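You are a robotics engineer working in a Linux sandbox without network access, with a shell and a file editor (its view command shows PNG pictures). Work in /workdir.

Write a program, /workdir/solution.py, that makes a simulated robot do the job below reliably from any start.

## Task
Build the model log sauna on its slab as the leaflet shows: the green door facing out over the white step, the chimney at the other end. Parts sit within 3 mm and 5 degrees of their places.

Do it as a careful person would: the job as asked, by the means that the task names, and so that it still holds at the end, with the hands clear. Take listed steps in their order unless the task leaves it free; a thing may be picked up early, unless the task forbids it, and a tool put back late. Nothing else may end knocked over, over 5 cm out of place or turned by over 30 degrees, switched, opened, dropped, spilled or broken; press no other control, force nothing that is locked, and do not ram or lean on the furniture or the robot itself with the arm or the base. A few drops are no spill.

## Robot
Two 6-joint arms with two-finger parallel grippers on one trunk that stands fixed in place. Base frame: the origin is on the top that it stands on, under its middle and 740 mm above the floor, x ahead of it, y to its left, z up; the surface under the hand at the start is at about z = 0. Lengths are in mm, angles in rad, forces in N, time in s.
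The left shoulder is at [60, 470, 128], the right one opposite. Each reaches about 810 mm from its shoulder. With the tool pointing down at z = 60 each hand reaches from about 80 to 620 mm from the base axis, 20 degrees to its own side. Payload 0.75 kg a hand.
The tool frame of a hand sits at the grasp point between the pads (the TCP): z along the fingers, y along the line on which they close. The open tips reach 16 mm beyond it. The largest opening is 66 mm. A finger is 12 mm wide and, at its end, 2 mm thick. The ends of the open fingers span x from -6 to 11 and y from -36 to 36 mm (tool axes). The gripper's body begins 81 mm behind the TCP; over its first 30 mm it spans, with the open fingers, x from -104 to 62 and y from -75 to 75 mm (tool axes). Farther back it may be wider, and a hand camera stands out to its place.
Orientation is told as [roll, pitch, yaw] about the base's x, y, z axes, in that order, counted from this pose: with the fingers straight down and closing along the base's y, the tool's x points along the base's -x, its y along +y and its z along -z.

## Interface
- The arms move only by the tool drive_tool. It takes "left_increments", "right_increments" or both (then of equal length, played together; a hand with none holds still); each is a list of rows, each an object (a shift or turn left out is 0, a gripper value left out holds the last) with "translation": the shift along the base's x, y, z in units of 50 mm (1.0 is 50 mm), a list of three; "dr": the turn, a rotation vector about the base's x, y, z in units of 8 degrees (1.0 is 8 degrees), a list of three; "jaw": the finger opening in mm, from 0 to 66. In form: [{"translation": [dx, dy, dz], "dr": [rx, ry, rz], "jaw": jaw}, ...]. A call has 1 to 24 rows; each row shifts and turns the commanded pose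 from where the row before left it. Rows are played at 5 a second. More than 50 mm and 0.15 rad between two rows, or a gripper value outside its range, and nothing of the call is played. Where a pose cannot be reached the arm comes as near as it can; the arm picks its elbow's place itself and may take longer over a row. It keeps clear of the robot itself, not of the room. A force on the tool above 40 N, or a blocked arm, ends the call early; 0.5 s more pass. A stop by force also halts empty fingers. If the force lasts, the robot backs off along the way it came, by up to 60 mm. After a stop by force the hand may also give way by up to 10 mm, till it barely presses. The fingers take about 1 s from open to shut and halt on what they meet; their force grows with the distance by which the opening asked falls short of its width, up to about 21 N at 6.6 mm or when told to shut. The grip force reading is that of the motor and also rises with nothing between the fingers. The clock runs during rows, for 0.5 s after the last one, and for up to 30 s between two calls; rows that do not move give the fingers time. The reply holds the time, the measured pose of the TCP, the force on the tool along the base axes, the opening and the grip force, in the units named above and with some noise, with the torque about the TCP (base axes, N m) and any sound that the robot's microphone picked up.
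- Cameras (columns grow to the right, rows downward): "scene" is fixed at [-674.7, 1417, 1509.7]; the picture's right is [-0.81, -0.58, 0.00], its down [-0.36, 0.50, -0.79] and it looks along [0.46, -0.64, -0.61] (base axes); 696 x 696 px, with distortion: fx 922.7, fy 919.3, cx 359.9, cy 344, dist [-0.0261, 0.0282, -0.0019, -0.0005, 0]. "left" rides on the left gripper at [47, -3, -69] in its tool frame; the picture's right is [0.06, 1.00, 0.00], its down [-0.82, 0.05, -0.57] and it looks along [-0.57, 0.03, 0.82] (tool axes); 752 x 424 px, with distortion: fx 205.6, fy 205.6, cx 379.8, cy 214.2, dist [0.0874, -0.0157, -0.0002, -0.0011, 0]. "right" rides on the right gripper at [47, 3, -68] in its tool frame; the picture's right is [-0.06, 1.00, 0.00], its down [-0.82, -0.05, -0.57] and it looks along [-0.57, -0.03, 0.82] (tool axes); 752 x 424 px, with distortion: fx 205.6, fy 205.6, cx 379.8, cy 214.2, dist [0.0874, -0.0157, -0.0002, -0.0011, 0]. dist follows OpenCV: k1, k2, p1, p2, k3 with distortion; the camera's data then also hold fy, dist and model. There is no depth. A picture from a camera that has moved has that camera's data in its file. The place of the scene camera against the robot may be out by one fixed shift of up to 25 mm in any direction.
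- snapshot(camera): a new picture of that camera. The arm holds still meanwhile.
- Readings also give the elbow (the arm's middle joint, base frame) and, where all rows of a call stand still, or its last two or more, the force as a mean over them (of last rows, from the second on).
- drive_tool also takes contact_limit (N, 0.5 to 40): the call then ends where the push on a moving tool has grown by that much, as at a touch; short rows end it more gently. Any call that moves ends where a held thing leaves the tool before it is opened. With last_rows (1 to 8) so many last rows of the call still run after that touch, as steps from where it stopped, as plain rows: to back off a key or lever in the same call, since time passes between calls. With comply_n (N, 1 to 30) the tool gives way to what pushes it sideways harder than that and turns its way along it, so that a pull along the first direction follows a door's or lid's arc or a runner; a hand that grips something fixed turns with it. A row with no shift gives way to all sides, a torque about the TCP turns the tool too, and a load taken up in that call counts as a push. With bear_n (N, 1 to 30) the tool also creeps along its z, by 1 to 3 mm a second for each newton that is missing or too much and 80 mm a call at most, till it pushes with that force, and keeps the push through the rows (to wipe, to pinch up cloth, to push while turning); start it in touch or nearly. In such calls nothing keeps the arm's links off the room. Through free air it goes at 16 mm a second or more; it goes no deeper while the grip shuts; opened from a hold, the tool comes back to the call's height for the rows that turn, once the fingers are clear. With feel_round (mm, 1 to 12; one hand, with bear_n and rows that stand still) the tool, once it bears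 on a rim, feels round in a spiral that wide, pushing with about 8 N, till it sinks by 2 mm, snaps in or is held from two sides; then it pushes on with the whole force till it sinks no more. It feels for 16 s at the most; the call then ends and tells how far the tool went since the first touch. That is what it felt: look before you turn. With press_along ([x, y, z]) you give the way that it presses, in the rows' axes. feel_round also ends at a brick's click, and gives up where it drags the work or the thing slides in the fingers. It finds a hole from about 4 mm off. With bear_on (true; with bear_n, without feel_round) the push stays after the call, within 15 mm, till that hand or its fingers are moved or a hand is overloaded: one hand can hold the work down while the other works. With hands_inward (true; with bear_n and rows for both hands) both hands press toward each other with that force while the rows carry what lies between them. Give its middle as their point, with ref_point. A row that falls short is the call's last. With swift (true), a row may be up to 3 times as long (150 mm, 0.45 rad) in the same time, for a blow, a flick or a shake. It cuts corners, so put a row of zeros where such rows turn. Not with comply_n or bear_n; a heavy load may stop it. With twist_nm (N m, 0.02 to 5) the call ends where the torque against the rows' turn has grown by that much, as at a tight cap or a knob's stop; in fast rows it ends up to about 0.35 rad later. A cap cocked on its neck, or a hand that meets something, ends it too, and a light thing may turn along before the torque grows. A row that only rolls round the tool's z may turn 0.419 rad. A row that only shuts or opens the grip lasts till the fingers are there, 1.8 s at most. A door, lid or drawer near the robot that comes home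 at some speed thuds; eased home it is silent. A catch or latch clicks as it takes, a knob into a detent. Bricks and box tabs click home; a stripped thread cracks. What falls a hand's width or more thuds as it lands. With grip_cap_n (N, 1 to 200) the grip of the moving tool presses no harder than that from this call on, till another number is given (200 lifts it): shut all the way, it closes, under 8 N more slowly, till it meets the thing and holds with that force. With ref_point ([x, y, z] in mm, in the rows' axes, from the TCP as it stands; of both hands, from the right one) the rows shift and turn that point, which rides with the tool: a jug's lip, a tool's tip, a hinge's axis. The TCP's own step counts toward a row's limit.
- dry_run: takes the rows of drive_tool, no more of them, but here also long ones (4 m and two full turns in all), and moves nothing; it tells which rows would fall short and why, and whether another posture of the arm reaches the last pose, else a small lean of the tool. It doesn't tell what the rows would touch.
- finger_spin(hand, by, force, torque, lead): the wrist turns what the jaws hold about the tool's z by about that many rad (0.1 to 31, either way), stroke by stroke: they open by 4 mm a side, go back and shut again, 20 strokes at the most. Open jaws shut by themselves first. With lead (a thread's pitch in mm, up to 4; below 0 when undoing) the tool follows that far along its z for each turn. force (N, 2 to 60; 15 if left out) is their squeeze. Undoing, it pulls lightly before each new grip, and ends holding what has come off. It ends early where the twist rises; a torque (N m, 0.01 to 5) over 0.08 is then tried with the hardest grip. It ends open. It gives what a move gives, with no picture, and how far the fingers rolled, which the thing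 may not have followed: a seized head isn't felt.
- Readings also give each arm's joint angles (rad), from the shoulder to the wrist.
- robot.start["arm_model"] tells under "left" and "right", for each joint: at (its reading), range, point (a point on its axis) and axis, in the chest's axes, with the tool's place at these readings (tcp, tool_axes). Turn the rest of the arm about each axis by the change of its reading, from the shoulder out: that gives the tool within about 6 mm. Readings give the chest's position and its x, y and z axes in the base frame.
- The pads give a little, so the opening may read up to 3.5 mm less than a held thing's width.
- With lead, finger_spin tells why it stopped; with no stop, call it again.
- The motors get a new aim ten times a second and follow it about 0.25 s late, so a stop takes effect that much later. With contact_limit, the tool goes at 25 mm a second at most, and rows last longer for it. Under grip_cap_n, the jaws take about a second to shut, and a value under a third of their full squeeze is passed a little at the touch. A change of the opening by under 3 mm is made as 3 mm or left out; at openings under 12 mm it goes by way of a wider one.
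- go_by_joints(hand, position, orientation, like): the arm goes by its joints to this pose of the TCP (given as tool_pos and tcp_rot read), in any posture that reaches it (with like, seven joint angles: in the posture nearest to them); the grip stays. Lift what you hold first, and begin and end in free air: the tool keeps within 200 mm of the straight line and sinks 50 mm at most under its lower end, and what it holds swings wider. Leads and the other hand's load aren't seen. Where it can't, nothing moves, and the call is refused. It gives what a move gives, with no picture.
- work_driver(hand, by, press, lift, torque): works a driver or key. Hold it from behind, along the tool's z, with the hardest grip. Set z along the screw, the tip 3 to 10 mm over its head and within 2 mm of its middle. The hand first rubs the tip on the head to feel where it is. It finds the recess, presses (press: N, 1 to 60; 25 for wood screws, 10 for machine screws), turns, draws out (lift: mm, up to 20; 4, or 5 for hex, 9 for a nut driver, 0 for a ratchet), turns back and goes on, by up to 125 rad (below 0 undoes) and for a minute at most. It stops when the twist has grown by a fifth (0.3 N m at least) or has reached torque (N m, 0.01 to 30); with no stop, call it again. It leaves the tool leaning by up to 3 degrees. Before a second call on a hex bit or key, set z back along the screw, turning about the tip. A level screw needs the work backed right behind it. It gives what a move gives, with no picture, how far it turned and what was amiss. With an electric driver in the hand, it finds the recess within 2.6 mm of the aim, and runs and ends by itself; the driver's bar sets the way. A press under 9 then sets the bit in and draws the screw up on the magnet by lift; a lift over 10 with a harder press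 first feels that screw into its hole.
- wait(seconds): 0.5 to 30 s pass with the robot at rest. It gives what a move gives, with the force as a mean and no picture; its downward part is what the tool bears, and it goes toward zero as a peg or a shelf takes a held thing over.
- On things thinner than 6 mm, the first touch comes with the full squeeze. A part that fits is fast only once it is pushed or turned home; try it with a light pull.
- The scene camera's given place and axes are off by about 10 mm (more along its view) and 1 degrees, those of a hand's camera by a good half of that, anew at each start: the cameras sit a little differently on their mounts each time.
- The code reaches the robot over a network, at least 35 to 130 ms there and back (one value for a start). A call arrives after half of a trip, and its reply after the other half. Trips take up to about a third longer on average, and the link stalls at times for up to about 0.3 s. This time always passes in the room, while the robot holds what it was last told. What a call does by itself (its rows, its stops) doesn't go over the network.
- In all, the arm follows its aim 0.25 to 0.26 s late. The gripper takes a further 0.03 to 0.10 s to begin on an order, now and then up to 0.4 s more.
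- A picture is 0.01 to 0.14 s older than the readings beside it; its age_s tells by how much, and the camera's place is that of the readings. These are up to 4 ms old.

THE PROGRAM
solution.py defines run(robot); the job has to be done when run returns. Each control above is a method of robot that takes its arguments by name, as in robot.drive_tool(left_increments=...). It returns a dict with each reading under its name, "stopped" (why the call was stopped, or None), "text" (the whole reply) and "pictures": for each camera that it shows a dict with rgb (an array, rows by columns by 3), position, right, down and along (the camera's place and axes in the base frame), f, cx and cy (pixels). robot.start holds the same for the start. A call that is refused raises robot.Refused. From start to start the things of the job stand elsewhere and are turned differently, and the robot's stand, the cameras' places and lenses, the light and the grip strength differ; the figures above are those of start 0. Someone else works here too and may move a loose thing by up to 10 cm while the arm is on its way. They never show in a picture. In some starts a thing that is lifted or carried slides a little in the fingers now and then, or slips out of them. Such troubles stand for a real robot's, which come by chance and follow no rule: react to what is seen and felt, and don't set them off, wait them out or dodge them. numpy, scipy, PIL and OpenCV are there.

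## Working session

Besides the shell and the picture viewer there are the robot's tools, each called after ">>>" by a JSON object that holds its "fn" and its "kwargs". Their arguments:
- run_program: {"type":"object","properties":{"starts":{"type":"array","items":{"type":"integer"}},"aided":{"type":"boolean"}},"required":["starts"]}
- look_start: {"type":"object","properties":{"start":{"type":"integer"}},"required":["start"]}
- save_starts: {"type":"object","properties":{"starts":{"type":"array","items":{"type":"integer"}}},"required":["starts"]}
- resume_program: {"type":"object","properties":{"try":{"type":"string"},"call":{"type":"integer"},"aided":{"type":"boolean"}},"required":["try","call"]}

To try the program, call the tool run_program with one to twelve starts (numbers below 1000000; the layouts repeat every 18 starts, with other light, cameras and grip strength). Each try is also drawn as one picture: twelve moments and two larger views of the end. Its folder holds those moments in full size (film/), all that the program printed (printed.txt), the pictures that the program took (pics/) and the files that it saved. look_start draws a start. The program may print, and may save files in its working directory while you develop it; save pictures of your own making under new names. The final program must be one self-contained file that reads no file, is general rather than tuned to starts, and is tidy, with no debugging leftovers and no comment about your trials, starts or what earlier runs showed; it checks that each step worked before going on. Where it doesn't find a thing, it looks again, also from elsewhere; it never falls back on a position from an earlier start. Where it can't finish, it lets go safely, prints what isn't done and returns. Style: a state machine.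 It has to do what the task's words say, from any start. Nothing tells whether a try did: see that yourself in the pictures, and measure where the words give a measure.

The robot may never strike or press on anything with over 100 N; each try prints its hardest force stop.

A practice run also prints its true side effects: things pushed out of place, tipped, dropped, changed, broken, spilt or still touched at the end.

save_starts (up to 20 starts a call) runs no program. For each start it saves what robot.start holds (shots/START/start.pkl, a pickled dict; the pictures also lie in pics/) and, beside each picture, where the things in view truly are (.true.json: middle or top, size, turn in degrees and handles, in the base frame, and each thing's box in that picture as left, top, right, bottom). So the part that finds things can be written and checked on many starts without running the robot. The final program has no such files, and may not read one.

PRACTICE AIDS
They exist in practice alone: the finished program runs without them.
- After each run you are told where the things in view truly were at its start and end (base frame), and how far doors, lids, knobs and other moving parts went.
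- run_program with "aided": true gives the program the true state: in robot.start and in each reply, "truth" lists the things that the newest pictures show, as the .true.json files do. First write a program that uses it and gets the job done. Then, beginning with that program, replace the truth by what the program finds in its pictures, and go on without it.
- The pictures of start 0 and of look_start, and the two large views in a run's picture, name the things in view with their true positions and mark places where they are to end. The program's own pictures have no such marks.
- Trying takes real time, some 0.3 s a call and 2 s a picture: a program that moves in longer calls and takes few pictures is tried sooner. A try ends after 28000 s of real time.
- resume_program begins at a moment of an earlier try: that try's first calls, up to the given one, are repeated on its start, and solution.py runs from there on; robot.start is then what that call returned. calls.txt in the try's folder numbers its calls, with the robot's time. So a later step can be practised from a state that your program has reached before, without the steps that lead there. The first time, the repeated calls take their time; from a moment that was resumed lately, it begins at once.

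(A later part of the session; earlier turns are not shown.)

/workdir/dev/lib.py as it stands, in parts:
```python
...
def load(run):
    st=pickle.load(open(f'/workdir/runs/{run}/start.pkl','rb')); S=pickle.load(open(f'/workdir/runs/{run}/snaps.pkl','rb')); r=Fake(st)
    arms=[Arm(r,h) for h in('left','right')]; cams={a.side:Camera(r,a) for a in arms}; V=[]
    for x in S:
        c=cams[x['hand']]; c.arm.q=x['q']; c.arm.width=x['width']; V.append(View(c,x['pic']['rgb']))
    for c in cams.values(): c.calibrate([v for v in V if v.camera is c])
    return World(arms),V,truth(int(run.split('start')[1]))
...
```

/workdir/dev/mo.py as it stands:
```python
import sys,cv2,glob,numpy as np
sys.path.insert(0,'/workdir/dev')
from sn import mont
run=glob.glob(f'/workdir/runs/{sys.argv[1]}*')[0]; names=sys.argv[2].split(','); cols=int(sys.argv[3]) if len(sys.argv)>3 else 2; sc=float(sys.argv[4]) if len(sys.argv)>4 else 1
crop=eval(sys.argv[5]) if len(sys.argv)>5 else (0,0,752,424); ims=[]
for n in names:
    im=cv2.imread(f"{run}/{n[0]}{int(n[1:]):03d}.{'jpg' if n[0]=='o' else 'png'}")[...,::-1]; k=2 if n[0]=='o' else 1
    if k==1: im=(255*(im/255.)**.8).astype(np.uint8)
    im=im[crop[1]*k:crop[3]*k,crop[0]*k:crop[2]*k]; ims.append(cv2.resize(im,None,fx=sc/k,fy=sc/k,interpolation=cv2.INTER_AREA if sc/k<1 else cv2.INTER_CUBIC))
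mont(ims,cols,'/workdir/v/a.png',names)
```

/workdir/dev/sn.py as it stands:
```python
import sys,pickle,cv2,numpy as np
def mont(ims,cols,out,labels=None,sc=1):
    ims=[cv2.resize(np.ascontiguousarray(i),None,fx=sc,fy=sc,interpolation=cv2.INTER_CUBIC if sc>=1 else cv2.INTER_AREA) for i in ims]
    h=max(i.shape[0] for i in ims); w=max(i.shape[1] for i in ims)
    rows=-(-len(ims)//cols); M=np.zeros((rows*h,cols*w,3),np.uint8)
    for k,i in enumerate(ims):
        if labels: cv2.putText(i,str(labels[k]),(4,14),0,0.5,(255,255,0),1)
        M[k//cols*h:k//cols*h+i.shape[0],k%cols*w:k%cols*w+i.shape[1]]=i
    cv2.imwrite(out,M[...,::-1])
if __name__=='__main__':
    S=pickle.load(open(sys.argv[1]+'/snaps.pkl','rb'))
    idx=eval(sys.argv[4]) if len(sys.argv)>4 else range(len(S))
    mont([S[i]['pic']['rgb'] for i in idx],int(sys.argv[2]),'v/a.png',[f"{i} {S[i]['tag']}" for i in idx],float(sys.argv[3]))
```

```bash
cd /workdir && grep -v "  fit\|glide\|settle\|lower\|^\[.*\]     \|  go " runs/021_start219/log.txt | cut -c1-190 | awk -F'[][ ]+' '$2>=70 && $2<=470' | grep -v "APPROACH\|GRIP\|LIFT\|CARRY\|ALIGN\|SEAT$\|RELEASE\|CHOOSE\|jaws [1-9]" | head -120
```

```text
[  73  173.1]   jaws 0 19.0
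[  76  175.7]   load True in hand [-0.8  0.2  2.4 -0.  -0.1  0.1] to seat  w 19.0
[  76  175.7] ACCIDENT lo2 side
[  78  185.3]   FORGET lo2 [ 578.3 -519.8   84. ]
[  79  186.9] RECOVER
[  81  189.7] SEARCH
[  95  226.0]   LOCATE lo2 9 True (array([ 551.1, -507.1,   11.7]), 'z axis', array([-0., -0., 10.]))
[  95  226.0] JOB lo0 right cost 0.3 lean 0 at [0.  0.  0.5] from [ 319.7 -204.3   11.5] to goal [55.  8. 30.]
[  99  251.8]   FORGET lo4 [ 344.9 -251.1   11.7]
[  99  251.8] SEARCH
[ 112  282.6]   LOCATE lo4 10 True (array([ 344.8, -250.9,   11.7]), 'z axis', array([-0.,  0., 10.]))
[ 112  282.6] JOB lo0 right cost 0.3 lean 0 at [0.  0.  0.5] from [ 319.9 -203.4   11. ] to goal [55.  8. 30.]
[ 119  316.6]   jaws 0 19.1
[ 122  319.1]   load True in hand [-0.7  0.2 -1.9 -0.1  0.1  0.2] to seat  w 19.0
[ 125  323.1]   load True in hand [-0.4  0.2 -1.8 -0.  -0.1  0.1] to seat [-1.6 -5.5 43.7 -2.3  1.   0.2] w 19.0
[ 129  326.5]   load True in hand [-0.5  0.1 -1.3  0.1 -0.4  0.1] to seat [ 0.6  0.6 10.5  0.1 -0.9 -0.1] w 19.0
[ 132  331.0] VERIFY
[ 134  332.1]   seated True [ 0.3 -0.3  1.   0.1 -0.5 -0.1]
[ 134  332.1] JOB lo1 left cost 0.5 lean 0 at [0.  0.  0.5] from [253.3 131.6  11.4] to goal [-55.   8.  30.]
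[ 144  362.0]   jaws 0 19.0
[ 147  364.4]   load True in hand [ 0.1 -0.   0.3  0.   0.1  0.2] to seat  w 19.0
[ 150  368.7]   load True in hand [ 0.2  0.   0.4 -0.   0.   0.2] to seat [-3.9  5.3 47.7  2.   1.4 -0.3] w 19.0
[ 164  380.4]   load True in hand [ 0.1 -0.1  1.2  0.  -0.5  0.1] to seat [ 0.5 -1.3  9.6  0.4 -1.4 -0. ] w 19.0
[ 169  384.7]   load True in hand [-0.1 -0.   1.4 -0.   0.   0.1] to seat [-0.1 -1.6 11.1  0.8 -0.5  0. ] w 19.0
[ 174  389.0]   load True in hand [-0.2 -0.   1.3  0.1  0.   0.1] to seat [-0.9 -1.1 13.1  1.  -0.2 -0.1] w 19.0
[ 178  392.1]   load True in hand [-0.5 -0.   1.5  0.1  0.   0.1] to seat [ 1.  -0.5  9.   0.6 -0.6  0.1] w 19.0
[ 182  398.1] VERIFY
[ 184  399.2]   seated True [ 0.5  0.3  0.9  0.1 -0.4  0. ]
[ 184  399.2] JOB sh9 right cost 1.4 lean 7 at [0.  0.  0.5] from [ 356.6 -459.    11.7] to goal [-0. 78. 42.]
[ 193  423.0]   jaws 0 19.0
[ 196  425.5]   load True in hand [ 1.7  0.1  0.9 -0.   0.3  0.2] to seat  w 19.0
[ 199  431.8]   load True in hand [ 3.1  0.1  1.2 -0.1 -0.5  0.1] to seat [ 7.3 -5.2 44.6  0.1 -0.7  0.1] w 19.0
[ 207  442.2]   load True in hand [ 3.   0.   1.7 -0.2 -0.8  0.1] to seat [-1.1  0.1  9.2 -0.5  0.7  0. ] w 19.0
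[ 212  446.7]   load True in hand [ 3.  -0.   1.8 -0.2 -0.6 -0. ] to seat [ 1.2 -0.1 11.  -0.8  0.4 -0.5] w 19.0
[ 216  450.0]   load True in hand [ 3.  -0.   1.9 -0.2 -0.6 -0. ] to seat [-0.7  0.5  7.6 -0.7  0.7  0. ] w 19.0
[ 220  455.0] VERIFY
[ 222  456.1]   seated True [ 0.1  0.   0.7 -0.2  0.9 -0.1]
[ 222  456.1] JOB do7 left cost 1.4 lean 7 at [ 0.  -1.2  0.5] from [297.5 389.5  11.4] to goal [  0. -62.  42.]
[ 232  476.8]   jaws 0 21.4
[ 235  479.2]   load True in hand [ 0.4 -0.  -1.1 -0.1  0.3 -0.1] to seat  w 21.4
[ 235  479.2] ACCIDENT do7 side
[ 238  492.1]   FORGET do7 [535.8 476.4  78.9]
[ 239  493.6] RECOVER
[ 241  496.4] SEARCH
[ 255  531.1]   LOCATE do7 13 True (array([556.9, 461.3,  11.7]), 'z axis', array([ 0., -0., 10.]))
[ 255  531.1] JOB do7 left cost 1.2 lean -7 at [ 0.  -1.2  0.5] from [556.9 461.3  11.7] to goal [  0. -62.  42.]
[ 259  556.5]   FORGET do7 [556.9 461.3  11.7]
[ 259  556.5] SEARCH
[ 271  581.8]   LOCATE do7 14 True (array([556.9, 461.2,  11.7]), 'z axis', array([ 0., -0., 10.]))
[ 271  581.8] JOB do7 left cost 1.2 lean -7 at [ 0.  -1.2  0.5] from [556.9 461.2  11.7] to goal [  0. -62.  42.]
[ 279  613.5]   jaws 0 22.6
[ 282  616.0]   load True in hand [  1.7   7.5   8.6  88.6   0.5 -11.2] to seat  w 22.6
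[ 282  616.0] SET_ASIDE
[ 282  616.0] OFFER
[ 282  616.0] MEET cost 8.9 [200. 160. 110.] giver z [-2.7 -7.2 -6.3] taker z [-2.7  7.2 -6.3] at [72.   0.   0.5] lean -30
[ 285  640.9]   load True in hand [  1.9   7.7   8.6  88.7   0.5 -11.2] to seat  w 22.6
[ 285  640.9] TAKE_OVER
[ 295  659.2]   jaws 0 19.2
[ 295  659.2] SEPARATE
[ 301  668.7]   load True in hand [-0.   0.2 -0.6 -0.  -0.5  0. ] to seat  w 19.2
[ 301  668.7] SET_ASIDE
[ 304  676.4]   load True in hand [ 0.4  0.2 -1.2  0.1 -0.5  0. ] to seat [ 5.2 -3.  42.8 -1.4 -1.3  1. ] w 19.2
[ 307  679.4]   load True in hand [ 0.4  0.2 -1.4  0.2 -0.4 -0. ] to seat [-0.5 -1.7  6.8 -0.3  0.7  0.2] w 19.2
[ 310  683.4] VERIFY
[ 312  684.5] JOB do7 left cost 1.0 lean -22 at [ 0.  -1.2  0.5] from [138.8  37.6  11.6] to goal [  0. -62.  42.]
[ 321  704.1]   jaws 0 21.4
[ 324  706.6]   load True in hand [ 1.   0.1 -0.1 -0.1 -0.  -0.1] to seat  w 21.4
[ 327  711.0]   load True in hand [ 0.9  0.1 -0.1 -0.3 -0.1 -0.1] to seat [-6.8 -1.5 45.8 -1.4  0.6 -0.6] w 21.4
[ 332  715.7]   load True in hand [ 0.7  0.   0.4 -0.1 -0.3 -0. ] to seat [-0.8  1.1  8.5  0.1  1.2  0. ] w 21.4
[ 336  719.1]   load True in hand [ 0.7 -0.1  0.3 -0.  -0.4 -0.1] to seat [ 0.3  0.3  8.6  0.   1.  -0.2] w 21.4
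[ 340  724.9] VERIFY
[ 342  726.0]   seated True [-0.7  0.2  0.9  0.2  0.3 -0.1]
[ 342  726.0] JOB lo4 right cost 0.5 lean 0 at [0.  0.  0.5] from [ 345.  -250.8   11.7] to goal [55.  8. 54.]
[ 351  753.6]   jaws 0 19.0
[ 354  756.1]   load True in hand [1.4 0.3 0.5 0.3 0.4 0.2] to seat  w 19.0
[ 357  761.4]   load True in hand [1.5 0.3 0.8 0.8 0.1 0.1] to seat [-2.8 -4.7 47.2 -2.6  1.   0.1] w 19.0
[ 362  769.2]   load True in hand [ 1.7  0.1  1.6  0.7 -0.4  0.1] to seat [ 0.7  0.3  8.7  0.3 -0.7  0.3] w 19.0
[ 366  774.5] VERIFY
[ 368  775.5]   seated True [ 1.1  0.1  0.8  0.1 -0.4  0.1]
[ 368  775.5] JOB lo3 left cost 0.6 lean 0 at [0.  0.  0.5] from [370.5 207.7  11.4] to goal [-55.   8.  54.]
[ 377  804.0]   jaws 0 19.0
[ 380  806.7]   load True in hand [-0.4  0.   0.6  0.  -0.1  0.4] to seat  w 19.0
[ 383  811.3]   load True in hand [-0.4 -0.1  0.9  0.  -0.2  0.3] to seat [-0.3  1.  47.4  2.3  1.3 -0.6] w 19.0
[ 387  815.3]   load True in hand [-0.3 -0.1  1.2 -0.  -0.4  0.3] to seat [-0.1 -0.6 10.1 -0.7 -0.4  0.4] w 19.0
[ 391  820.4] VERIFY
[ 393  821.5]   seated True [-0.1 -0.8  0.8  0.1 -0.6  0.1]
[ 393  821.5] JOB sh8 right cost 2.0 lean 7 at [0.  0.  0.5] from [ 245.8 -378.8   12.2] to goal [-0. 78. 66.]
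[ 402  845.0]   jaws 0 19.0
[ 405  847.4]   load True in hand [ 0.2  0.1  0.1  0.   0.1 -0. ] to seat  w 19.0
[ 405  847.4] ACCIDENT sh8 side
[ 408  860.1]   FORGET sh8 [ 258.  -322.9   79.4]
[ 409  861.8] RECOVER
[ 411  864.9] SEARCH
[ 424  894.7]   LOCATE sh8 7 True (array([ 248.6, -313.8,   10.6]), 'z axis', array([-6.6, -7.5,  1. ]))
[ 424  894.7] JOB sh8 right cost 1.5 lean 15 at [0.  0.  0.5] from [ 248.6 -313.8   10.6] to goal [-0. 78. 66.]
[ 427  917.3]   FORGET sh8 [ 248.6 -313.8   10.6]
[ 427  917.3] SEARCH
[ 439  943.1]   LOCATE sh8 8 True (array([ 311.6, -283.9,   10.4]), 'z axis', array([-6.3, -7.8,  0.1]))
[ 439  943.1] JOB sh8 right cost 1.3 lean 7 at [0.  0.  0.5] from [ 311.6 -283.9   10.4] to goal [-0. 78. 66.]
[ 445  972.3]   jaws 0 22.4
[ 448  974.7]   load True in hand [-1.6  7.   7.9 88.8 -0.4 11.8] to seat  w 22.4
[ 448  974.7] SET_ASIDE
[ 448  974.7] OFFER
[ 448  974.7] MEET cost 10.0 [200. 160. 110.] giver z [-2.7  7.3 -6.3] taker z [-2.7 -7.3 -6.3] at [-72.   -0.    0.5] lean 30
[ 452 1003.4]   load True in hand [-1.6  7.   8.2 88.9 -0.3 11.5] to seat  w 22.4
[ 452 1003.4] TAKE_OVER
[ 461 1016.1]   jaws 0 19.5
[ 461 1016.1] SEPARATE
[ 468 1031.8]   load True in hand [ 0.5  0.1  1.4  1.1 -0.4 -1. ] to seat  w 19.4
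[ 468 1031.8] SET_ASIDE
```

View /workdir/runs/021_start219/film.png

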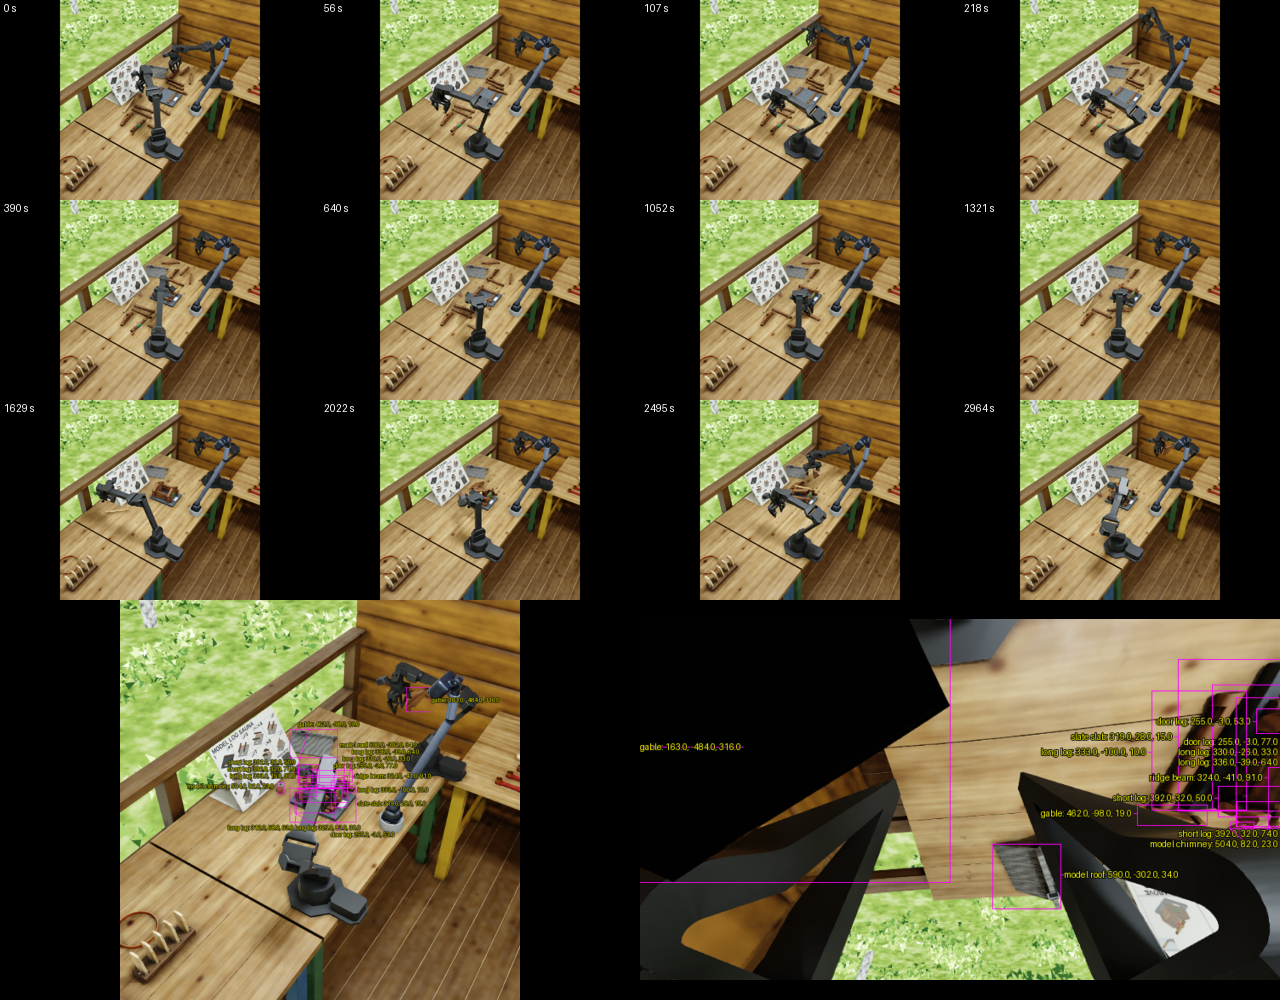

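```bash
cd /workdir && grep -v "glide\|settle\|lower\|^\[.*\]     " runs/021_start219/log.txt | cut -c1-175 | awk -F'[][ ]+' '$2>=775 && $2<=1000' | grep -v "APPROACH\|LIFT\|CARRY\|SEAT$\|RELEASE\|CHOOSE\|jaws [1-9]" | awk -F'[][ ]+' '!($2<=810 && /fit/) && !($2>836 && /fit|  go /)' | head -130; ls -l --time-style=full-iso runs/021_start219/v0[0-9]0.png runs/021_start219/v[12][0-9]0.png | awk '{print $7,$9}' | cut -c1-8,19- | tr '\n' ' '
```

```text
[ 775 1607.7]   load True in hand [-0.6  0.  -0.2 -0.1  0.2 -0.2] to seat  w 13.0
[ 775 1607.7] ACCIDENT be12 side
[ 777 1616.8]   go left [533.6 369.1  74.8] [-4.1  3.1 10.3 -0.2  0.3  1.2]
[ 778 1618.3]   FORGET be12 [536.4 362.6  80.7]
[ 779 1619.9] RECOVER
[ 781 1622.7] SEARCH
[ 783 1630.0]   go left [523.7 438.7 183. ] [-1.7 -6.3 10.4 -1.4  2.5 -0.3]
[ 786 1636.0]   go left [460.6 376.6 183. ] [ 1.2 -3.5  2.5 -0.8  1.  -0.6]
[ 789 1642.1]   go left [497.3 296.2 183. ] [-1.5 -0.5  5.2  1.   0.  -0.8]
[ 792 1648.0]   go left [554.1 355.6 198.6] [ 0.8 -5.1  6.8 -0.9  0.6  0.3]
[ 794 1649.1]   LOCATE be12 7 True (array([542.3, 347.8,   8.5]), 'z axis', array([ 0.,  0., 10.]))
[ 794 1649.1] JOB be12 left cost 2.3 lean 30 at [0. 0. 3.] from [542.3 347.8   8.5] to goal [  0.   8. 126.]
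[ 796 1669.9]   go left [537.5 343.3  56.9] [-5.  -1.1  6.8  0.4  2.8  0.8]
[ 798 1670.9]   FORGET be12 [542.3 347.8   8.5]
[ 798 1670.9] SEARCH
[ 799 1675.7]   go left [531.6 424.2 183. ] [-0.7 -3.9 -5.7 -0.8  3.7 -1. ]
[ 802 1681.7]   go left [466.9 363.8 183. ] [ 1.4 -2.1  1.6 -1.   1.  -0.6]
[ 805 1687.6]   go left [501.5 282.4 183. ] [-0.6 -0.3  5.2  0.8 -0.2 -0.8]
[ 808 1693.6]   go left [550.8 342.6 198.6] [ 2.9 -7.4  2.2 -1.   0.9 -0.2]
[ 810 1694.7]   LOCATE be12 8 True (array([541.8, 348.5,   8.5]), 'z axis', array([-0., -0., 10.]))
[ 810 1694.7] JOB be12 left cost 2.3 lean 30 at [0. 0. 3.] from [541.8 348.5   8.5] to goal [  0.   8. 126.]
[ 812 1715.3]   go left [536.9 344.1  56.9] [-0.2 -1.1 -0.4  0.7  3.3  1.1]
[ 814 1716.5]   fit v175 be12:0.41/53 view [ 0. -0.  0. -0. -0.  0.]
[ 814 1716.5] GRIP
[ 818 1720.8]   jaws 0 16.4
[ 821 1723.3]   fit v176 be12:0.31/69 view [0. 0. 0. 0. 0. 0.]
[ 821 1723.3]   fit v176 be12:0.37/70 view [0. 0. 0. 0. 0. 0.]
[ 821 1723.3]   fit v176 be12:0.27/72 view [0. 0. 0. 0. 0. 0.]
[ 821 1723.3]   fit v176 be12:0.57/84 view [0. 0. 0. 0. 0. 0.]
[ 821 1723.3]   fit v176 be12:0.66/90 view [0. 0. 0. 0. 0. 0.]
[ 821 1723.3]   fit v176 be12:0.62/93 view [0. 0. 0. 0. 0. 0.]
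[ 821 1723.3]   load True in hand [ -2.1  -4.    0.9 -28.4   0.7 -16.2] to seat  w 16.4
[ 821 1723.3] SET_ASIDE
[ 821 1723.3] OFFER
[ 821 1723.3] MEET cost 11.0 [200. 240. 110.] giver z [-5.7 -4.3 -7. ] taker z [ 0.5  7.1 -7. ] at [48. -0.  3.] lean -45
[ 823 1743.9]   go left [205.4 247.2 116.5] [ 1.  -2.   3.5  1.8 -1.  -0.3]
[ 825 1745.0]   fit v177 be12:0.60/91 view [0. 0. 0. 0. 0. 0.]
[ 825 1745.0]   fit v177 be12:0.61/91 view [0. 0. 0. 0. 0. 0.]
[ 825 1745.0]   fit v177 be12:0.38/74 view [0. 0. 0. 0. 0. 0.]
[ 825 1745.0]   fit v177 be12:0.50/86 view [0. 0. 0. 0. 0. 0.]
[ 825 1745.0]   fit v177 be12:0.65/91 view [0. 0. 0. 0. 0. 0.]
[ 825 1745.0]   fit v177 be12:0.66/89 view [0. 0. 0. 0. 0. 0.]
[ 825 1745.0]   load True in hand [-2.   3.8  1.4 30.1  0.6 17.9] to seat  w 16.4
[ 825 1745.0] TAKE_OVER
[ 826 1752.1]   go right [234.1  51.7 126.5] [ 0.9 -0.5 14.1 -0.2 -1.3 -1. ]
[ 829 1755.3]   fit v178 be12:0.51/48 view [-0. -0.  0.  0.  0. -0.]
[ 829 1755.3] RECOVER
[ 830 1757.2] SEPARATE
[ 834 1772.1]   go right [ 230. -470.  250.] [  0.    3.3 -11.9  -1.    0.3   1.3]
[ 836 1773.2]   fit v179 be12:0.56/90 view [0. 0. 0. 0. 0. 0.]
[ 836 1773.2]   fit v179 be12:0.57/92 view [0. 0. 0. 0. 0. 0.]
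[ 836 1773.2]   fit v179 be12:0.35/73 view [0. 0. 0. 0. 0. 0.]
[ 836 1773.2]   fit v179 be12:0.48/86 view [0. 0. 0. 0. 0. 0.]
[ 836 1773.2]   fit v179 be12:0.62/92 view [0. 0. 0. 0. 0. 0.]
[ 836 1773.2]   fit v179 be12:0.64/91 view [0. 0. 0. 0. 0. 0.]
[ 836 1773.2]   load True in hand [-1.8  3.7  1.5 29.3  0.5 17.3] to seat  w 16.4
[ 836 1773.2] SET_ASIDE
[ 836 1773.2] OFFER
[ 836 1773.2] MEET cost 11.0 [260. 160. 110.] giver z [-3.1 -5.7 -7.6] taker z [ 3.1  5.7 -7.6] at [48.  0.  3.] lean 45
[ 839 1789.9]   load True in hand [-4.   4.5 -0.7 28.4  3.  17.5] to seat  w 16.4
[ 839 1789.9] TAKE_OVER
[ 844 1811.1] RECOVER
[ 845 1813.0] SEPARATE
[ 852 1829.0]   load True in hand [-5.3  4.6 -1.5 27.7  4.3 17.6] to seat  w 16.4
[ 852 1829.0] SET_ASIDE
[ 852 1829.0] OFFER
[ 852 1829.0] MEET cost 9.8 [200. 240. 110.] giver z [-5.8 -4.5 -6.8] taker z [ 0.7  7.3 -6.8] at [48.  0.  3.] lean 45
[ 855 1854.3]   load True in hand [ -1.1  -4.3   2.  -31.6  -0.2 -18.4] to seat  w 16.4
[ 855 1854.3] TAKE_OVER
[ 859 1873.2] NOTE right hand out of reach, approached as far as the arm can: row 1 (row 1: the arm is stretched; short by 6.0 mm and 0.017 rad)
[ 862 1876.8] RECOVER
[ 863 1878.4] SEPARATE
[ 871 1898.1]   load True in hand [ -1.3  -4.3   1.9 -31.4  -0.1 -18.4] to seat  w 16.4
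[ 871 1898.1] SET_ASIDE
[ 871 1898.1] OFFER
[ 871 1898.1] MEET cost 12.0 [200. 240. 110.] giver z [-1.9 -8.8 -4.4] taker z [-1.9  8.8 -4.4] at [-87.   0.   3.] lean 15
[ 874 1919.2]   load True in hand [  4.4  -3.9  18.9 -28.3 170.7  48.8] to seat  w 16.4
[ 874 1919.2] TAKE_OVER
[ 882 1938.6]   jaws 0 17.3
[ 882 1938.6] SEPARATE
[ 888 1948.8]   load True in hand [-1.1  5.6  3.4 40.7 -0.4 11.2] to seat  w 17.3
[ 888 1948.8] SET_ASIDE
[ 888 1948.8] OFFER
[ 888 1948.8] MEET cost 3.4 [260. 240. 110.] giver z [-1.8  8.8 -4.3] taker z [-1.8 -8.8 -4.3] at [0. 0. 3.] lean 22
[ 891 1966.9]   load True in hand [-162.6    5.7  -26.4   16.9  167.6  -62.5] to seat  w 17.3
[ 891 1966.9] TAKE_OVER
[ 900 1980.9]   jaws 0 16.6
[ 900 1980.9] SEPARATE
[ 907 1994.1]   load True in hand [-1.8  4.   2.7 31.6  0.1 12.3] to seat  w 16.6
[ 907 1994.1] SET_ASIDE
[ 907 1994.1] OFFER
[ 907 1994.1] MEET cost 11.9 [260. 160. 110.] giver z [-1.8 -8.8 -4.3] taker z [-1.8  8.8 -4.3] at [87.  0.  3.] lean -22
[ 910 2022.8]   load True in hand [  4.7   3.4  18.1  19.1 171.4 -48.5] to seat  w 16.6
[ 910 2022.8] TAKE_OVER
[ 914 2040.1] RECOVER
[ 915 2042.0] SEPARATE
[ 921 2053.0]   load True in hand [  4.2   3.3  17.9  19.1 171.  -48.2] to seat  w 16.6
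[ 921 2053.0] SET_ASIDE
[ 921 2053.0] OFFER
[ 921 2053.0] MEET cost 11.8 [320. 160. 110.] giver z [-1.8 -8.9 -4.2] taker z [-1.8  8.9 -4.2] at [87.  0.  3.] lean -22
[ 924 2082.7]   load True in hand [  4.7   3.2  17.9  19.1 171.2 -48. ] to seat  w 16.6
[ 924 2082.7] TAKE_OVER
[ 928 2098.9] RECOVER
[ 929 2100.8] SEPARATE
[ 935 2111.8]   load True in hand [  4.4   3.4  17.9  19.4 171.  -48.5] to seat  w 16.5
[ 935 2111.8] SET_ASIDE
[ 935 2111.8] OFFER
[ 935 2111.8] MEET cost 11.9 [320. 160. 110.] giver z [-1.8 -8.9 -4.2] taker z [-1.8  8.9 -4.2] at [87.  0.  3.] lean -22
[ 938 2137.3]   load True in hand [  4.5   3.3  17.9  19.4 171.  -48.4] to seat  w 16.5
[ 938 2137.3] TAKE_OVER
[ 945 2158.3]   jaws 0 17.3
[ 945 2158.3] SEPARATE
[ 952 2171.3]   load True in hand [  1.9  -8.8   4.6 -48.5   1.5  18.8] to seat  w 17.3
[ 952 2171.3] SET_ASIDE
[ 952 2171.3] OFFER
[ 952 2171.3] MEET cost 1.9 [200. 240. 110.] giver z [ 5.8  6.9 -4.2] taker z [-2.7 -8.6 -4.2] at [0. 0. 3.] lean 0
[ 957 2199.2]   load True in hand [-154.3   -8.6   83.4  -28.6 -160.6  -73.2] to seat  w 17.3
[ 957 2199.2] TAKE_OVER
[ 964 2213.1]   jaws 0 13.1
[ 964 2213.1] SEPARATE
[ 971 2231.0]   load True in hand [-0.2  0.1 -2.  -0.1  0.7 -0.1] to seat  w 13.1
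[ 971 2231.0] SET_ASIDE
[ 972 2236.9] ALIGN
[ 974 2238.0]   load True in hand [-0.3  0.  -2.1  0.   0.8 -0.1] to seat [ 2.9  2.3 45.6  1.7  0.4  0. ] w 13.1
[ 977 2245.2]   load True in hand [-2.2 -0.1 -1.2 -0.1  5.6 -0.1] to seat [-2.3 -0.4 11.  -0.2  5.6 -0.2] w 13.0
[ 981 2251.3] VERIFY
[ 983 2252.4] JOB be12 left cost 2.5 lean -30 at [0. 0. 3.] from [220.4 198.    8.9] to goal [  0.   8. 126.]
[ 987 2264.3] GRIP
[ 990 2268.2]   jaws 0 12.9
[ 993 2270.7]   load False in hand [-0.4  0.   1.6  0.   0.   0. ] to seat  w 12.9
19:43:47 runs/021_start219/v000.png 19:45:17 runs/021_start219/v010.png 19:49:01 runs/021_start219/v020.png 19:51:45 runs/021_start219/v030.png 19:54:23 runs/021_start219/v040.png 19:56:23 runs/021_start219/v050.png 19:59:16 runs/021_start219/v060.png 20:02:59 runs/021_start219/v070.png 20:05:13 runs/021_start219/v080.png 20:08:02 runs/021_start219/v090.png 20:11:26 runs/021_start219/v100.png 20:13:56 runs/021_start219/v110.png 20:16:14 runs/021_start219/v120.png 20:19:30 runs/021_start219/v130.png 20:21:59 runs/021_start219/v140.png 20:24:30 runs/021_start219/v150.png 20:26:58 runs/021_start219/v160.png 20:29:43 runs/021_start219/v170.png 20:34:14 runs/021_start219/v180.png 20:41:15 runs/021_start219/v190.png 20:49:57 runs/021_start219/v200.png 20:54:13 runs/021_start219/v210.png 20:57:44 runs/021_start219/v220.png 21:01:28 runs/021_start219/v230.png 21:03:18 runs/021_start219/v240.png 21:07:28 runs/021_start219/v250.png 21:11:01 runs/021_start219/v260.png 21:12:53 runs/021_start219/v270.png 
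```

```bash
cd /workdir && for d in runs/019_*; do echo $d $(tail -1 $d/printed.txt | cut -c1-60) $(stat -c %y $d/v000.png | cut -c12-19) $(stat -c %y $d/log.txt | cut -c12-19); done; uptime; grep -v "glide\|settle\|lower\|^\[.*\]     " runs/021_start219/log.txt | cut -c1-175 | awk -F'[][ ]+' '$2>=983 && $2<=1060' | grep -v "SEAT$\|CHOOSE\|jaws [1-9]" | awk -F'[][ ]+' '!($2>1000 && /fit/)' | head -70
```

```text
runs/019_start198 real 1682 cpu 195 sim 877 calls 491 pics 102 18:02:58 18:30:43
runs/019_start199 real 2462 cpu 417 sim 1457 calls 683 pics 174 rummage@66 STO 18:02:52 18:43:32
runs/019_start200 real 1928 cpu 248 sim 1002 calls 549 pics 120 search@107 sea 18:02:15 18:34:06
runs/019_start201 real 1805 cpu 217 sim 926 calls 516 pics 110 18:02:24 18:32:10
runs/019_start202 real 1788 cpu 193 sim 848 calls 503 pics 106 18:02:24 18:31:53
runs/019_start204 real 1709 cpu 211 sim 839 calls 478 pics 107 18:02:58 18:31:09
runs/019_start206 real 1761 cpu 213 sim 920 calls 510 pics 106 recover@133 sea 18:03:30 18:32:33
runs/019_start210 real 1896 cpu 244 sim 1019 calls 560 pics 123 STOP@147 recov 18:03:26 18:34:44
runs/019_start211 real 1793 cpu 231 sim 890 calls 523 pics 107 recover@313 rec 18:02:24 18:31:59
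runs/019_start214 real 1805 cpu 239 sim 923 calls 522 pics 113 search@93 18:02:58 18:32:45
 21:28:47 up 11:37,  0 users,  load average: 0.05, 0.08, 0.15
[ 983 2252.4]   fit v206 sl:0.24/63 do6:0.42/9 do7:0.21/7 be12:0.80/47 view [-0.1  0.1  0.  -0.  -0.1 -0. ]
[ 983 2252.4]   fit v206 do6:0.62/10 do7:0.44/7 be12:0.73/49 view [ 0.   0.   0.2  0.   0.  -0. ]
[ 983 2252.4] JOB be12 left cost 2.5 lean -30 at [0. 0. 3.] from [220.4 198.    8.9] to goal [  0.   8. 126.]
[ 983 2252.4] APPROACH
[ 985 2263.3]   go left [220.4 196.6  60.4] [ 0.2  1.9  3.9  1.9 -0.3 -0.8]
[ 987 2264.3]   fit v207 be12:0.67/36 view [ 0.1 -0.   0.1 -0.   0.  -0. ]
[ 987 2264.3] GRIP
[ 990 2268.2]   jaws 0 12.9
[ 990 2268.2] LIFT
[ 993 2270.7]   fit v208 be12:0.20/50 view [0. 0. 0. 0. 0. 0.]
[ 993 2270.7]   fit v208 be12:0.27/47 view [0. 0. 0. 0. 0. 0.]
[ 993 2270.7]   fit v208 be12:0.27/51 view [0. 0. 0. 0. 0. 0.]
[ 993 2270.7]   fit v208 be12:0.23/76 view [0. 0. 0. 0. 0. 0.]
[ 993 2270.7]   fit v208 be12:0.25/74 view [0. 0. 0. 0. 0. 0.]
[ 993 2270.7]   fit v208 be12:0.33/75 view [0. 0. 0. 0. 0. 0.]
[ 993 2270.7]   load False in hand [-0.4  0.   1.6  0.   0.   0. ] to seat  w 12.9
[ 993 2270.7] RECOVER
[ 995 2274.5] SET_ASIDE
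[ 995 2274.5] CARRY
[ 998 2287.6]   go left [260.3 200.   58.8] [-2.1 -1.9  5.4  2.3  1.7 -1. ]
[ 998 2287.6] ALIGN
[1000 2288.7]   fit v209 sl:0.47/94 lo1:0.29/19 lo3:0.58/7 do6:0.23/10 do7:0.52/20 be12:0.11/49 view [ 0.1 -0.1  0.1  0.  -0.  -0. ]
[1000 2288.7]   fit v209 sl:0.47/94 lo1:0.29/19 lo3:0.58/7 do6:0.23/10 do7:0.52/20 be12:0.29/47 view [ 0.1 -0.1  0.1  0.  -0.  -0. ]
[1000 2288.7]   fit v209 sl:0.47/94 lo1:0.29/19 lo3:0.58/7 do6:0.23/10 do7:0.52/20 be12:0.31/48 view [ 0.1 -0.1  0.1  0.  -0.  -0. ]
[1000 2288.7]   fit v209 sl:0.47/94 lo1:0.29/19 lo3:0.58/7 do6:0.23/10 do7:0.52/20 be12:0.23/64 view [ 0.1 -0.1  0.1  0.  -0.  -0. ]
[1000 2288.7]   fit v209 sl:0.47/94 lo1:0.29/19 lo3:0.58/7 do6:0.23/10 do7:0.52/20 be12:0.18/74 view [ 0.1 -0.1  0.1  0.  -0.  -0. ]
[1000 2288.7]   fit v209 sl:0.47/94 lo1:0.29/19 lo3:0.58/7 do6:0.23/10 do7:0.52/20 be12:0.18/76 view [ 0.1 -0.1  0.1  0.  -0.  -0. ]
[1000 2288.7]   load False in hand [-0.4  0.   1.6  0.   0.   0. ] to seat [ 2.3  1.5 45.5 -2.3 -1.7 -1. ] w 12.9
[1003 2295.8]   load False in hand [-0.4  0.   1.6  0.   0.   0. ] to seat [-2.3  0.   8.3  1.   1.   0.2] w 12.9
[1004 2298.9] RELEASE
[1006 2301.7] VERIFY
[1008 2302.8] JOB be12 left cost 2.5 lean 30 at [0. 0. 3.] from [261.2 202.1   8.3] to goal [  0.   8. 126.]
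[1008 2302.8] APPROACH
[1009 2309.2]   go left [254.6 202.1  56.7] [ 1.4 -0.9  2.9  2.5  1.9  0.6]
[1011 2310.3] GRIP
[1016 2316.0]   jaws 0 13.0
[1016 2316.0] LIFT
[1019 2318.4]   load True in hand [-1.8  0.1  0.3 -0.1 -0.3  0.1] to seat  w 13.0
[1019 2318.4] CARRY
[1020 2323.9]   go left [305.4 -27.4 173.2] [ 1.7 -1.2  6.2  2.5  1.6  0.9]
[1020 2323.9] ALIGN
[1022 2324.9]   load True in hand [-1.8  0.1  0.1 -0.  -0.2  0.1] to seat [-1.5  1.3 46.  -2.5 -1.6  0.8] w 13.0
[1031 2333.2]   load True in hand [-1.7  0.1  0.3  0.  -0.4  0. ] to seat [ 0.6  0.1 17.3  1.3  0.9 -0. ] w 13.0
[1033 2337.1] RELEASE
[1035 2339.7] VERIFY
[1038 2347.7]   go left [337.   55.7 292.6] [  3.1 -10.2  -0.1   1.1   2.6  -1.3]
[1041 2354.8]   go left [230.8  -3.3 292.6] [ 1.8 -5.2 -0.1  0.6  0.  -0.9]
[1043 2355.8]   LOCATE be12 2 False 
[1043 2355.8]   FORGET be12 [313.4 -26.9 125.8]
[1043 2355.8] SEARCH
[1044 2369.2] NOTE left hand out of reach, approached as far as the arm can: row 21 (row 21: the arm is stretched; short by 4.0 mm and 0.052 rad)
[1044 2369.2]   go left [353.1  46.9 260.6] [-13.3  -8.   12.1   5.3   1.7  10.3]
[1047 2375.5]   go left [275.7  40.4 260.6] [ 4.1  1.6 -8.5  2.   0.1 -0.4]
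[1050 2381.2]   go left [229.2 -16.2 260.6] [ 3.5  2.1 -1.7  2.3  0.5 -0.7]
[1053 2386.6]   go left [264.4  63.9 276.2] [-1.3 -2.  -9.8  2.   0.3 -0.6]
[1055 2387.7]   LOCATE be12 6 False 
[1055 2387.7] RUMMAGE
[1056 2422.3]   go left [280.  70. 230.] [-0.7 -2.5 -6.2  2.4  1.1 -1.3]
[1059 2428.8]   go left [310. 120. 140.] [-1.1  1.  -4.3  1.6  0.3 -0.5]
```

```bash
cd /workdir && python dev/mo.py 021_start219 v175,v176,v177,v178,v181,v184 3 0.7
```

```text
(no output)
```

View /workdir/v/a.png

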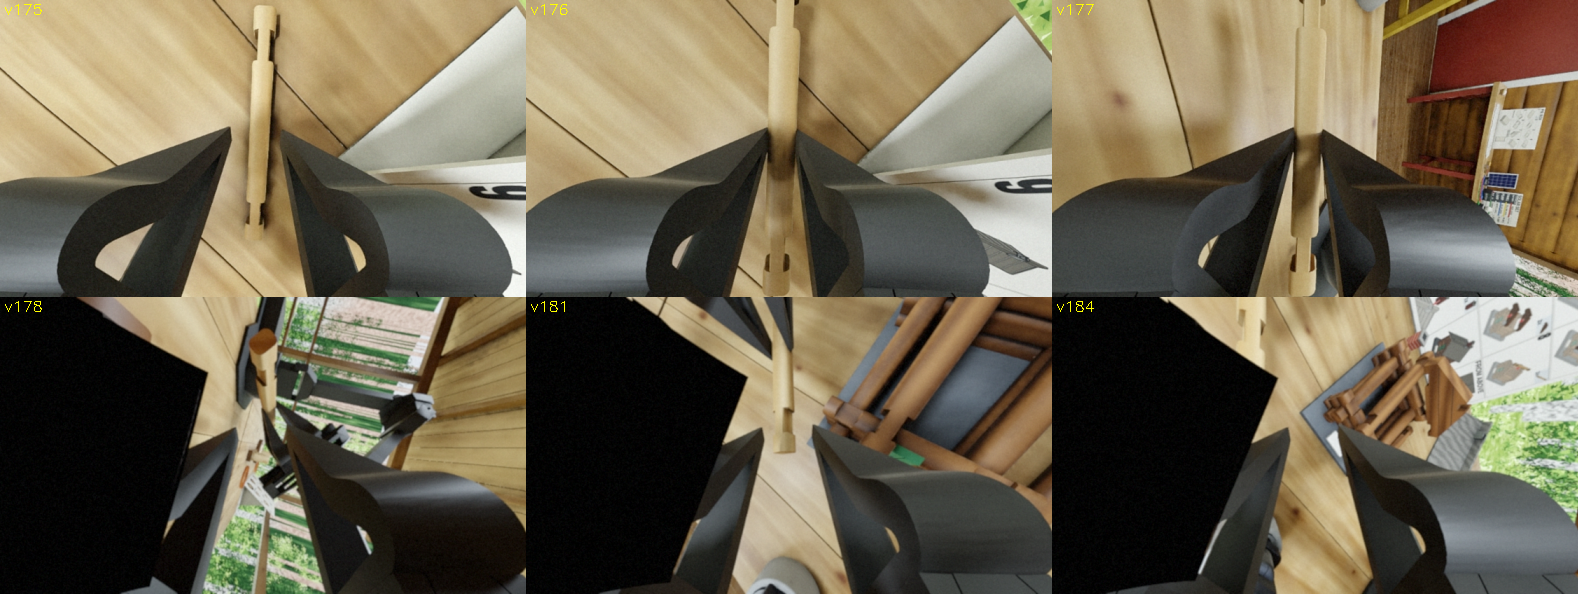

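```bash
cd /workdir && grep -v "glide\|settle\|lower\|^\[.*\]     " runs/021_start219/log.txt | cut -c1-200 | awk -F'[][ ]+' '$2>=690 && $2<=772' | grep -v "APPROACH\|LIFT\|CARRY\|SEAT$\|RELEASE\|CHOOSE\|jaws [1-9]\|  go " | awk -F'[][ ]+' '!($2!=720 && $2!=721 && $2!=719 && /fit/)' | sed 's/ view .*//' | head -90; python - <<'EOF'
import pickle
R=pickle.load(open('/workdir/runs/021_start219/rec.pkl','rb'))
print([(i,r['state'],r['call']) for i,r in enumerate(R) if 695<r['call']<775])
EOF
```

```text
[ 690 1435.5] VERIFY
[ 692 1436.5]   seated True [-0.1  0.2  1.  -0.1  0.4 -0.3]
[ 692 1436.5] JOB ga11 right cost 0.9 lean 0 at [ 0.  0. 33.] from [ 418.3 -368.     0.7] to goal [  0.  -62.   78.3]
[ 695 1447.0] GRIP
[ 698 1451.0]   jaws 0 19.2
[ 701 1453.6]   load True in hand [ 0.4  0.3  0.   0.8  0.1 -0.2] to seat  w 19.2
[ 701 1453.6] ACCIDENT ga11 side
[ 704 1466.0]   FORGET ga11 [ 337.9 -387.2   81.9]
[ 705 1467.6] RECOVER
[ 707 1470.3] SEARCH
[ 720 1501.5]   fit v151 lo0:0.85/41 lo4:0.70/19 do6:0.92/14 do7:0.89/8
[ 720 1501.5]   fit v152 sl:0.92/45 lo0:0.97/16 lo1:0.00/0 lo2:0.47/24 lo3:0.54/2 lo4:0.96/10 lo5:0.64/15 do6:0.79/6 do7:0.58/2 sh8:1.00/4 sh9:0.83/3 ro13:0.93/191
[ 720 1501.5]   fit v152 sl:0.93/45 lo0:0.80/16 lo1:0.00/0 lo3:1.00/1 lo4:0.84/9 lo5:0.79/14 do6:0.95/5 do7:0.38/3 sh8:0.98/4 sh9:1.00/2 ro13:0.94/191
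[ 720 1501.5]   fit v153 lo0:1.00/32 lo4:0.96/16 ro13:0.93/127
[ 720 1501.5]   fit v152 ga11:0.94/98
[ 720 1501.5]   fit v151 ga11:0.73/89
[ 720 1501.5]   fit v153 ga11:0.89/75
[ 720 1501.5]   fit v151 sl:0.75/100 lo0:0.84/40 lo1:0.50/1 lo2:0.44/21 lo3:0.00/0 lo4:0.68/19 lo5:0.86/25 do6:0.96/15 do7:0.74/8
[ 720 1501.5]   fit v152 sl:0.91/46 lo0:0.82/15 lo1:0.00/0 lo2:0.42/23 lo3:0.72/2 lo4:0.91/8 lo5:0.87/14 do6:0.74/6 do7:0.79/2 sh8:1.00/4 sh9:0.71/3
[ 720 1501.5]   fit v153 sl:0.91/80 lo0:0.96/34 lo1:0.00/0 lo4:0.93/15 lo5:1.00/16 do6:0.97/14 do7:0.87/9
[ 720 1501.5]   fit v150 ga11:0.94/86
[ 720 1501.5]   fit v151 sl:0.73/101 lo0:0.78/40 lo1:0.50/1 lo2:0.42/21 lo3:0.00/0 lo4:0.74/17 lo5:0.91/25 do6:0.98/14 do7:0.86/7 ga11:0.75/88
[ 720 1501.5]   fit v152 sl:0.91/46 lo0:1.00/15 lo1:0.00/0 lo2:0.44/22 lo3:0.73/2 lo4:0.75/9 lo5:0.81/14 do6:0.75/6 do7:0.74/2 sh8:1.00/4 sh9:0.84/3 ga11:0.90/96
[ 720 1501.5]   fit v153 sl:0.89/80 lo0:0.93/33 lo1:0.00/0 lo4:0.95/15 lo5:0.87/16 do6:0.97/13 do7:0.87/11 ga11:0.88/77
[ 720 1501.5]   fit v150 ga11:0.00/0
[ 720 1501.5]   fit v151 sl:0.73/100 lo0:0.84/40 lo1:0.50/1 lo2:0.43/19 lo3:0.00/0 lo4:0.78/19 lo5:0.94/17 do6:0.91/9 do7:0.77/8 ga11:0.45/16
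[ 720 1501.5]   fit v152 sl:0.88/46 lo0:0.82/15 lo1:0.00/0 lo2:0.36/17 lo3:1.00/0 lo4:0.91/8 lo5:0.95/11 do6:0.71/3 do7:0.79/2 sh8:1.00/4 sh9:0.71/3 ga11:0.38/16
[ 720 1501.5]   fit v153 sl:0.90/80 lo0:0.93/33 lo1:0.00/0 lo4:0.84/13 lo5:1.00/14 do6:0.92/10 do7:0.90/9 ga11:0.67/8
[ 720 1501.5]   fit v150 ga11:0.00/0
[ 720 1501.5]   fit v151 sl:0.72/100 lo0:0.86/40 lo1:0.50/1 lo2:0.44/18 lo3:0.00/0 lo4:0.75/19 lo5:0.85/16 do6:0.92/12 do7:0.78/8 ga11:0.44/16
[ 720 1501.5]   fit v152 sl:0.88/45 lo0:0.80/16 lo1:0.00/0 lo2:0.39/18 lo3:1.00/0 lo4:0.96/9 lo5:0.90/12 do6:0.88/4 do7:0.58/2 sh8:1.00/4 sh9:0.83/3 ga11:0.32/19
[ 720 1501.5]   fit v153 sl:0.88/80 lo0:0.93/33 lo1:0.00/0 lo4:0.92/14 lo5:1.00/15 do6:0.96/12 do7:0.88/9 ga11:0.26/5
[ 720 1501.5]   fit v150 ga11:0.00/0
[ 720 1501.5]   fit v151 sl:0.75/100 lo0:0.84/40 lo1:0.50/1 lo2:0.44/21 lo3:0.00/0 lo4:0.68/19 lo5:0.86/25 do6:0.96/15 do7:0.74/8 ga11:0.00/0
[ 720 1501.5]   fit v152 sl:0.88/46 lo0:0.82/15 lo1:0.00/0 lo2:0.34/17 lo3:0.73/2 lo4:0.76/9 lo5:0.73/13 do6:0.74/6 do7:0.73/2 sh8:1.00/2 sh9:0.84/3 ga11:0.51/15
[ 720 1501.5]   fit v153 sl:0.91/80 lo0:0.96/34 lo1:0.00/0 lo4:0.93/15 lo5:1.00/16 do6:0.97/14 do7:0.87/9 ga11:0.00/0
[ 720 1501.5]   fit v150 ga11:0.00/0
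[ 720 1501.5]   fit v151 sl:0.75/100 lo0:0.84/40 lo1:0.50/1 lo2:0.44/21 lo3:0.00/0 lo4:0.68/19 lo5:0.86/25 do6:0.96/15 do7:0.74/8 ga11:0.00/0
[ 720 1501.5]   fit v152 sl:0.89/46 lo0:0.82/15 lo1:0.00/0 lo2:0.34/17 lo3:0.53/2 lo4:0.79/9 lo5:0.79/12 do6:0.74/6 do7:0.58/2 sh8:1.00/3 sh9:0.83/3 ga11:0.51/18
[ 720 1501.5]   fit v153 sl:0.91/80 lo0:0.96/34 lo1:0.00/0 lo4:0.93/15 lo5:1.00/16 do6:0.97/14 do7:0.87/9 ga11:0.00/0
[ 720 1501.5]   fit v150 ga11:0.92/81
[ 720 1501.5]   fit v151 sl:0.75/101 lo0:0.84/40 lo1:0.50/1 lo2:0.44/21 lo3:0.00/0 lo4:0.77/18 lo5:0.91/25 do6:1.00/15 do7:0.84/7 ga11:0.75/89
[ 720 1501.5]   fit v152 sl:0.91/46 lo0:0.82/15 lo1:0.00/0 lo2:0.44/22 lo3:0.74/2 lo4:0.74/9 lo5:0.69/14 do6:0.75/6 do7:0.74/2 sh8:1.00/4 sh9:0.84/3 ga11:0.87/97
[ 720 1501.5]   fit v153 sl:0.89/80 lo0:0.96/33 lo1:0.00/0 lo4:0.93/15 lo5:0.87/16 do6:0.97/13 do7:0.90/10 ga11:0.85/77
[ 720 1501.5]   LOCATE ga11 6 True (array([ 338.2, -374.6,    0. ]), 'z axis', array([ 0., -0., 10.]))
[ 720 1501.5] JOB ga11 right cost 1.0 lean 0 at [ 0.  0. 33.] from [ 338.2 -374.6    0. ] to goal [  0.  -62.   78.3]
[ 723 1527.0] GRIP
[ 726 1530.8]   jaws 0 19.2
[ 729 1533.2]   load True in hand [-0.3  0.2 -0.6  0.4  0.2  0.1] to seat  w 19.2
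[ 730 1538.0] ALIGN
[ 732 1539.1]   load True in hand [-0.2  0.2 -0.4  0.5 -0.3  0.1] to seat [-3.7 -0.3 46.7 -0.4  1.6  0.5] w 19.2
[ 737 1544.1]   load True in hand [-0.   0.2 -0.4  0.6 -0.4  0. ] to seat [ 1.  -0.3  8.6 -0.2 -0.9  0. ] w 19.2
[ 740 1549.2] VERIFY
[ 742 1550.2]   seated True [ 0.5 -0.3  0.6  0.1  0.3 -0.3]
[ 742 1550.2] JOB ga10 left cost 2.1 lean 22 at [ 0.  0. 33.] from [415.6 382.   -0.1] to goal [ 0.  78.  78.3]
[ 746 1564.0] GRIP
[ 749 1567.8]   jaws 0 19.4
[ 752 1570.3]   load True in hand [-1.3  0.  -0.7  0.2 -0.1 -0.1] to seat  w 19.4
[ 753 1575.1] ALIGN
[ 755 1576.2]   load True in hand [-1.3  0.  -0.7  0.2 -0.1 -0. ] to seat [-0.  -4.2 47.9  0.4  2.7  0.1] w 19.4
[ 759 1580.3]   load True in hand [-2.2  0.  -0.9  0.1  0.5 -0.1] to seat [ 0.7  0.4 10.  -0.3 -0.4 -0.2] w 19.4
[ 763 1586.4] VERIFY
[ 765 1587.5]   seated True [-1.1 -0.3  0.1  0.1 -0.2 -0.3]
[ 765 1587.5] JOB be12 left cost 3.4 lean -30 at [0. 0. 3.] from [508.9 242.5   9.1] to goal [  0.   8. 126.]
[ 769 1601.1] GRIP
[ 772 1605.2]   jaws 0 13.0
[(149, 'lift', 701), (150, 'search', 711), (151, 'search', 714), (152, 'search', 717), (153, 'search', 720), (154, 'approach', 723), (155, 'lift', 729), (156, 'align', 732), (157, 'align', 737), (158, 'verify', 742), (159, 'approach', 746), (160, 'lift', 752), (161, 'align', 755), (162, 'align', 759), (163, 'verify', 765), (164, 'approach', 769)]
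```

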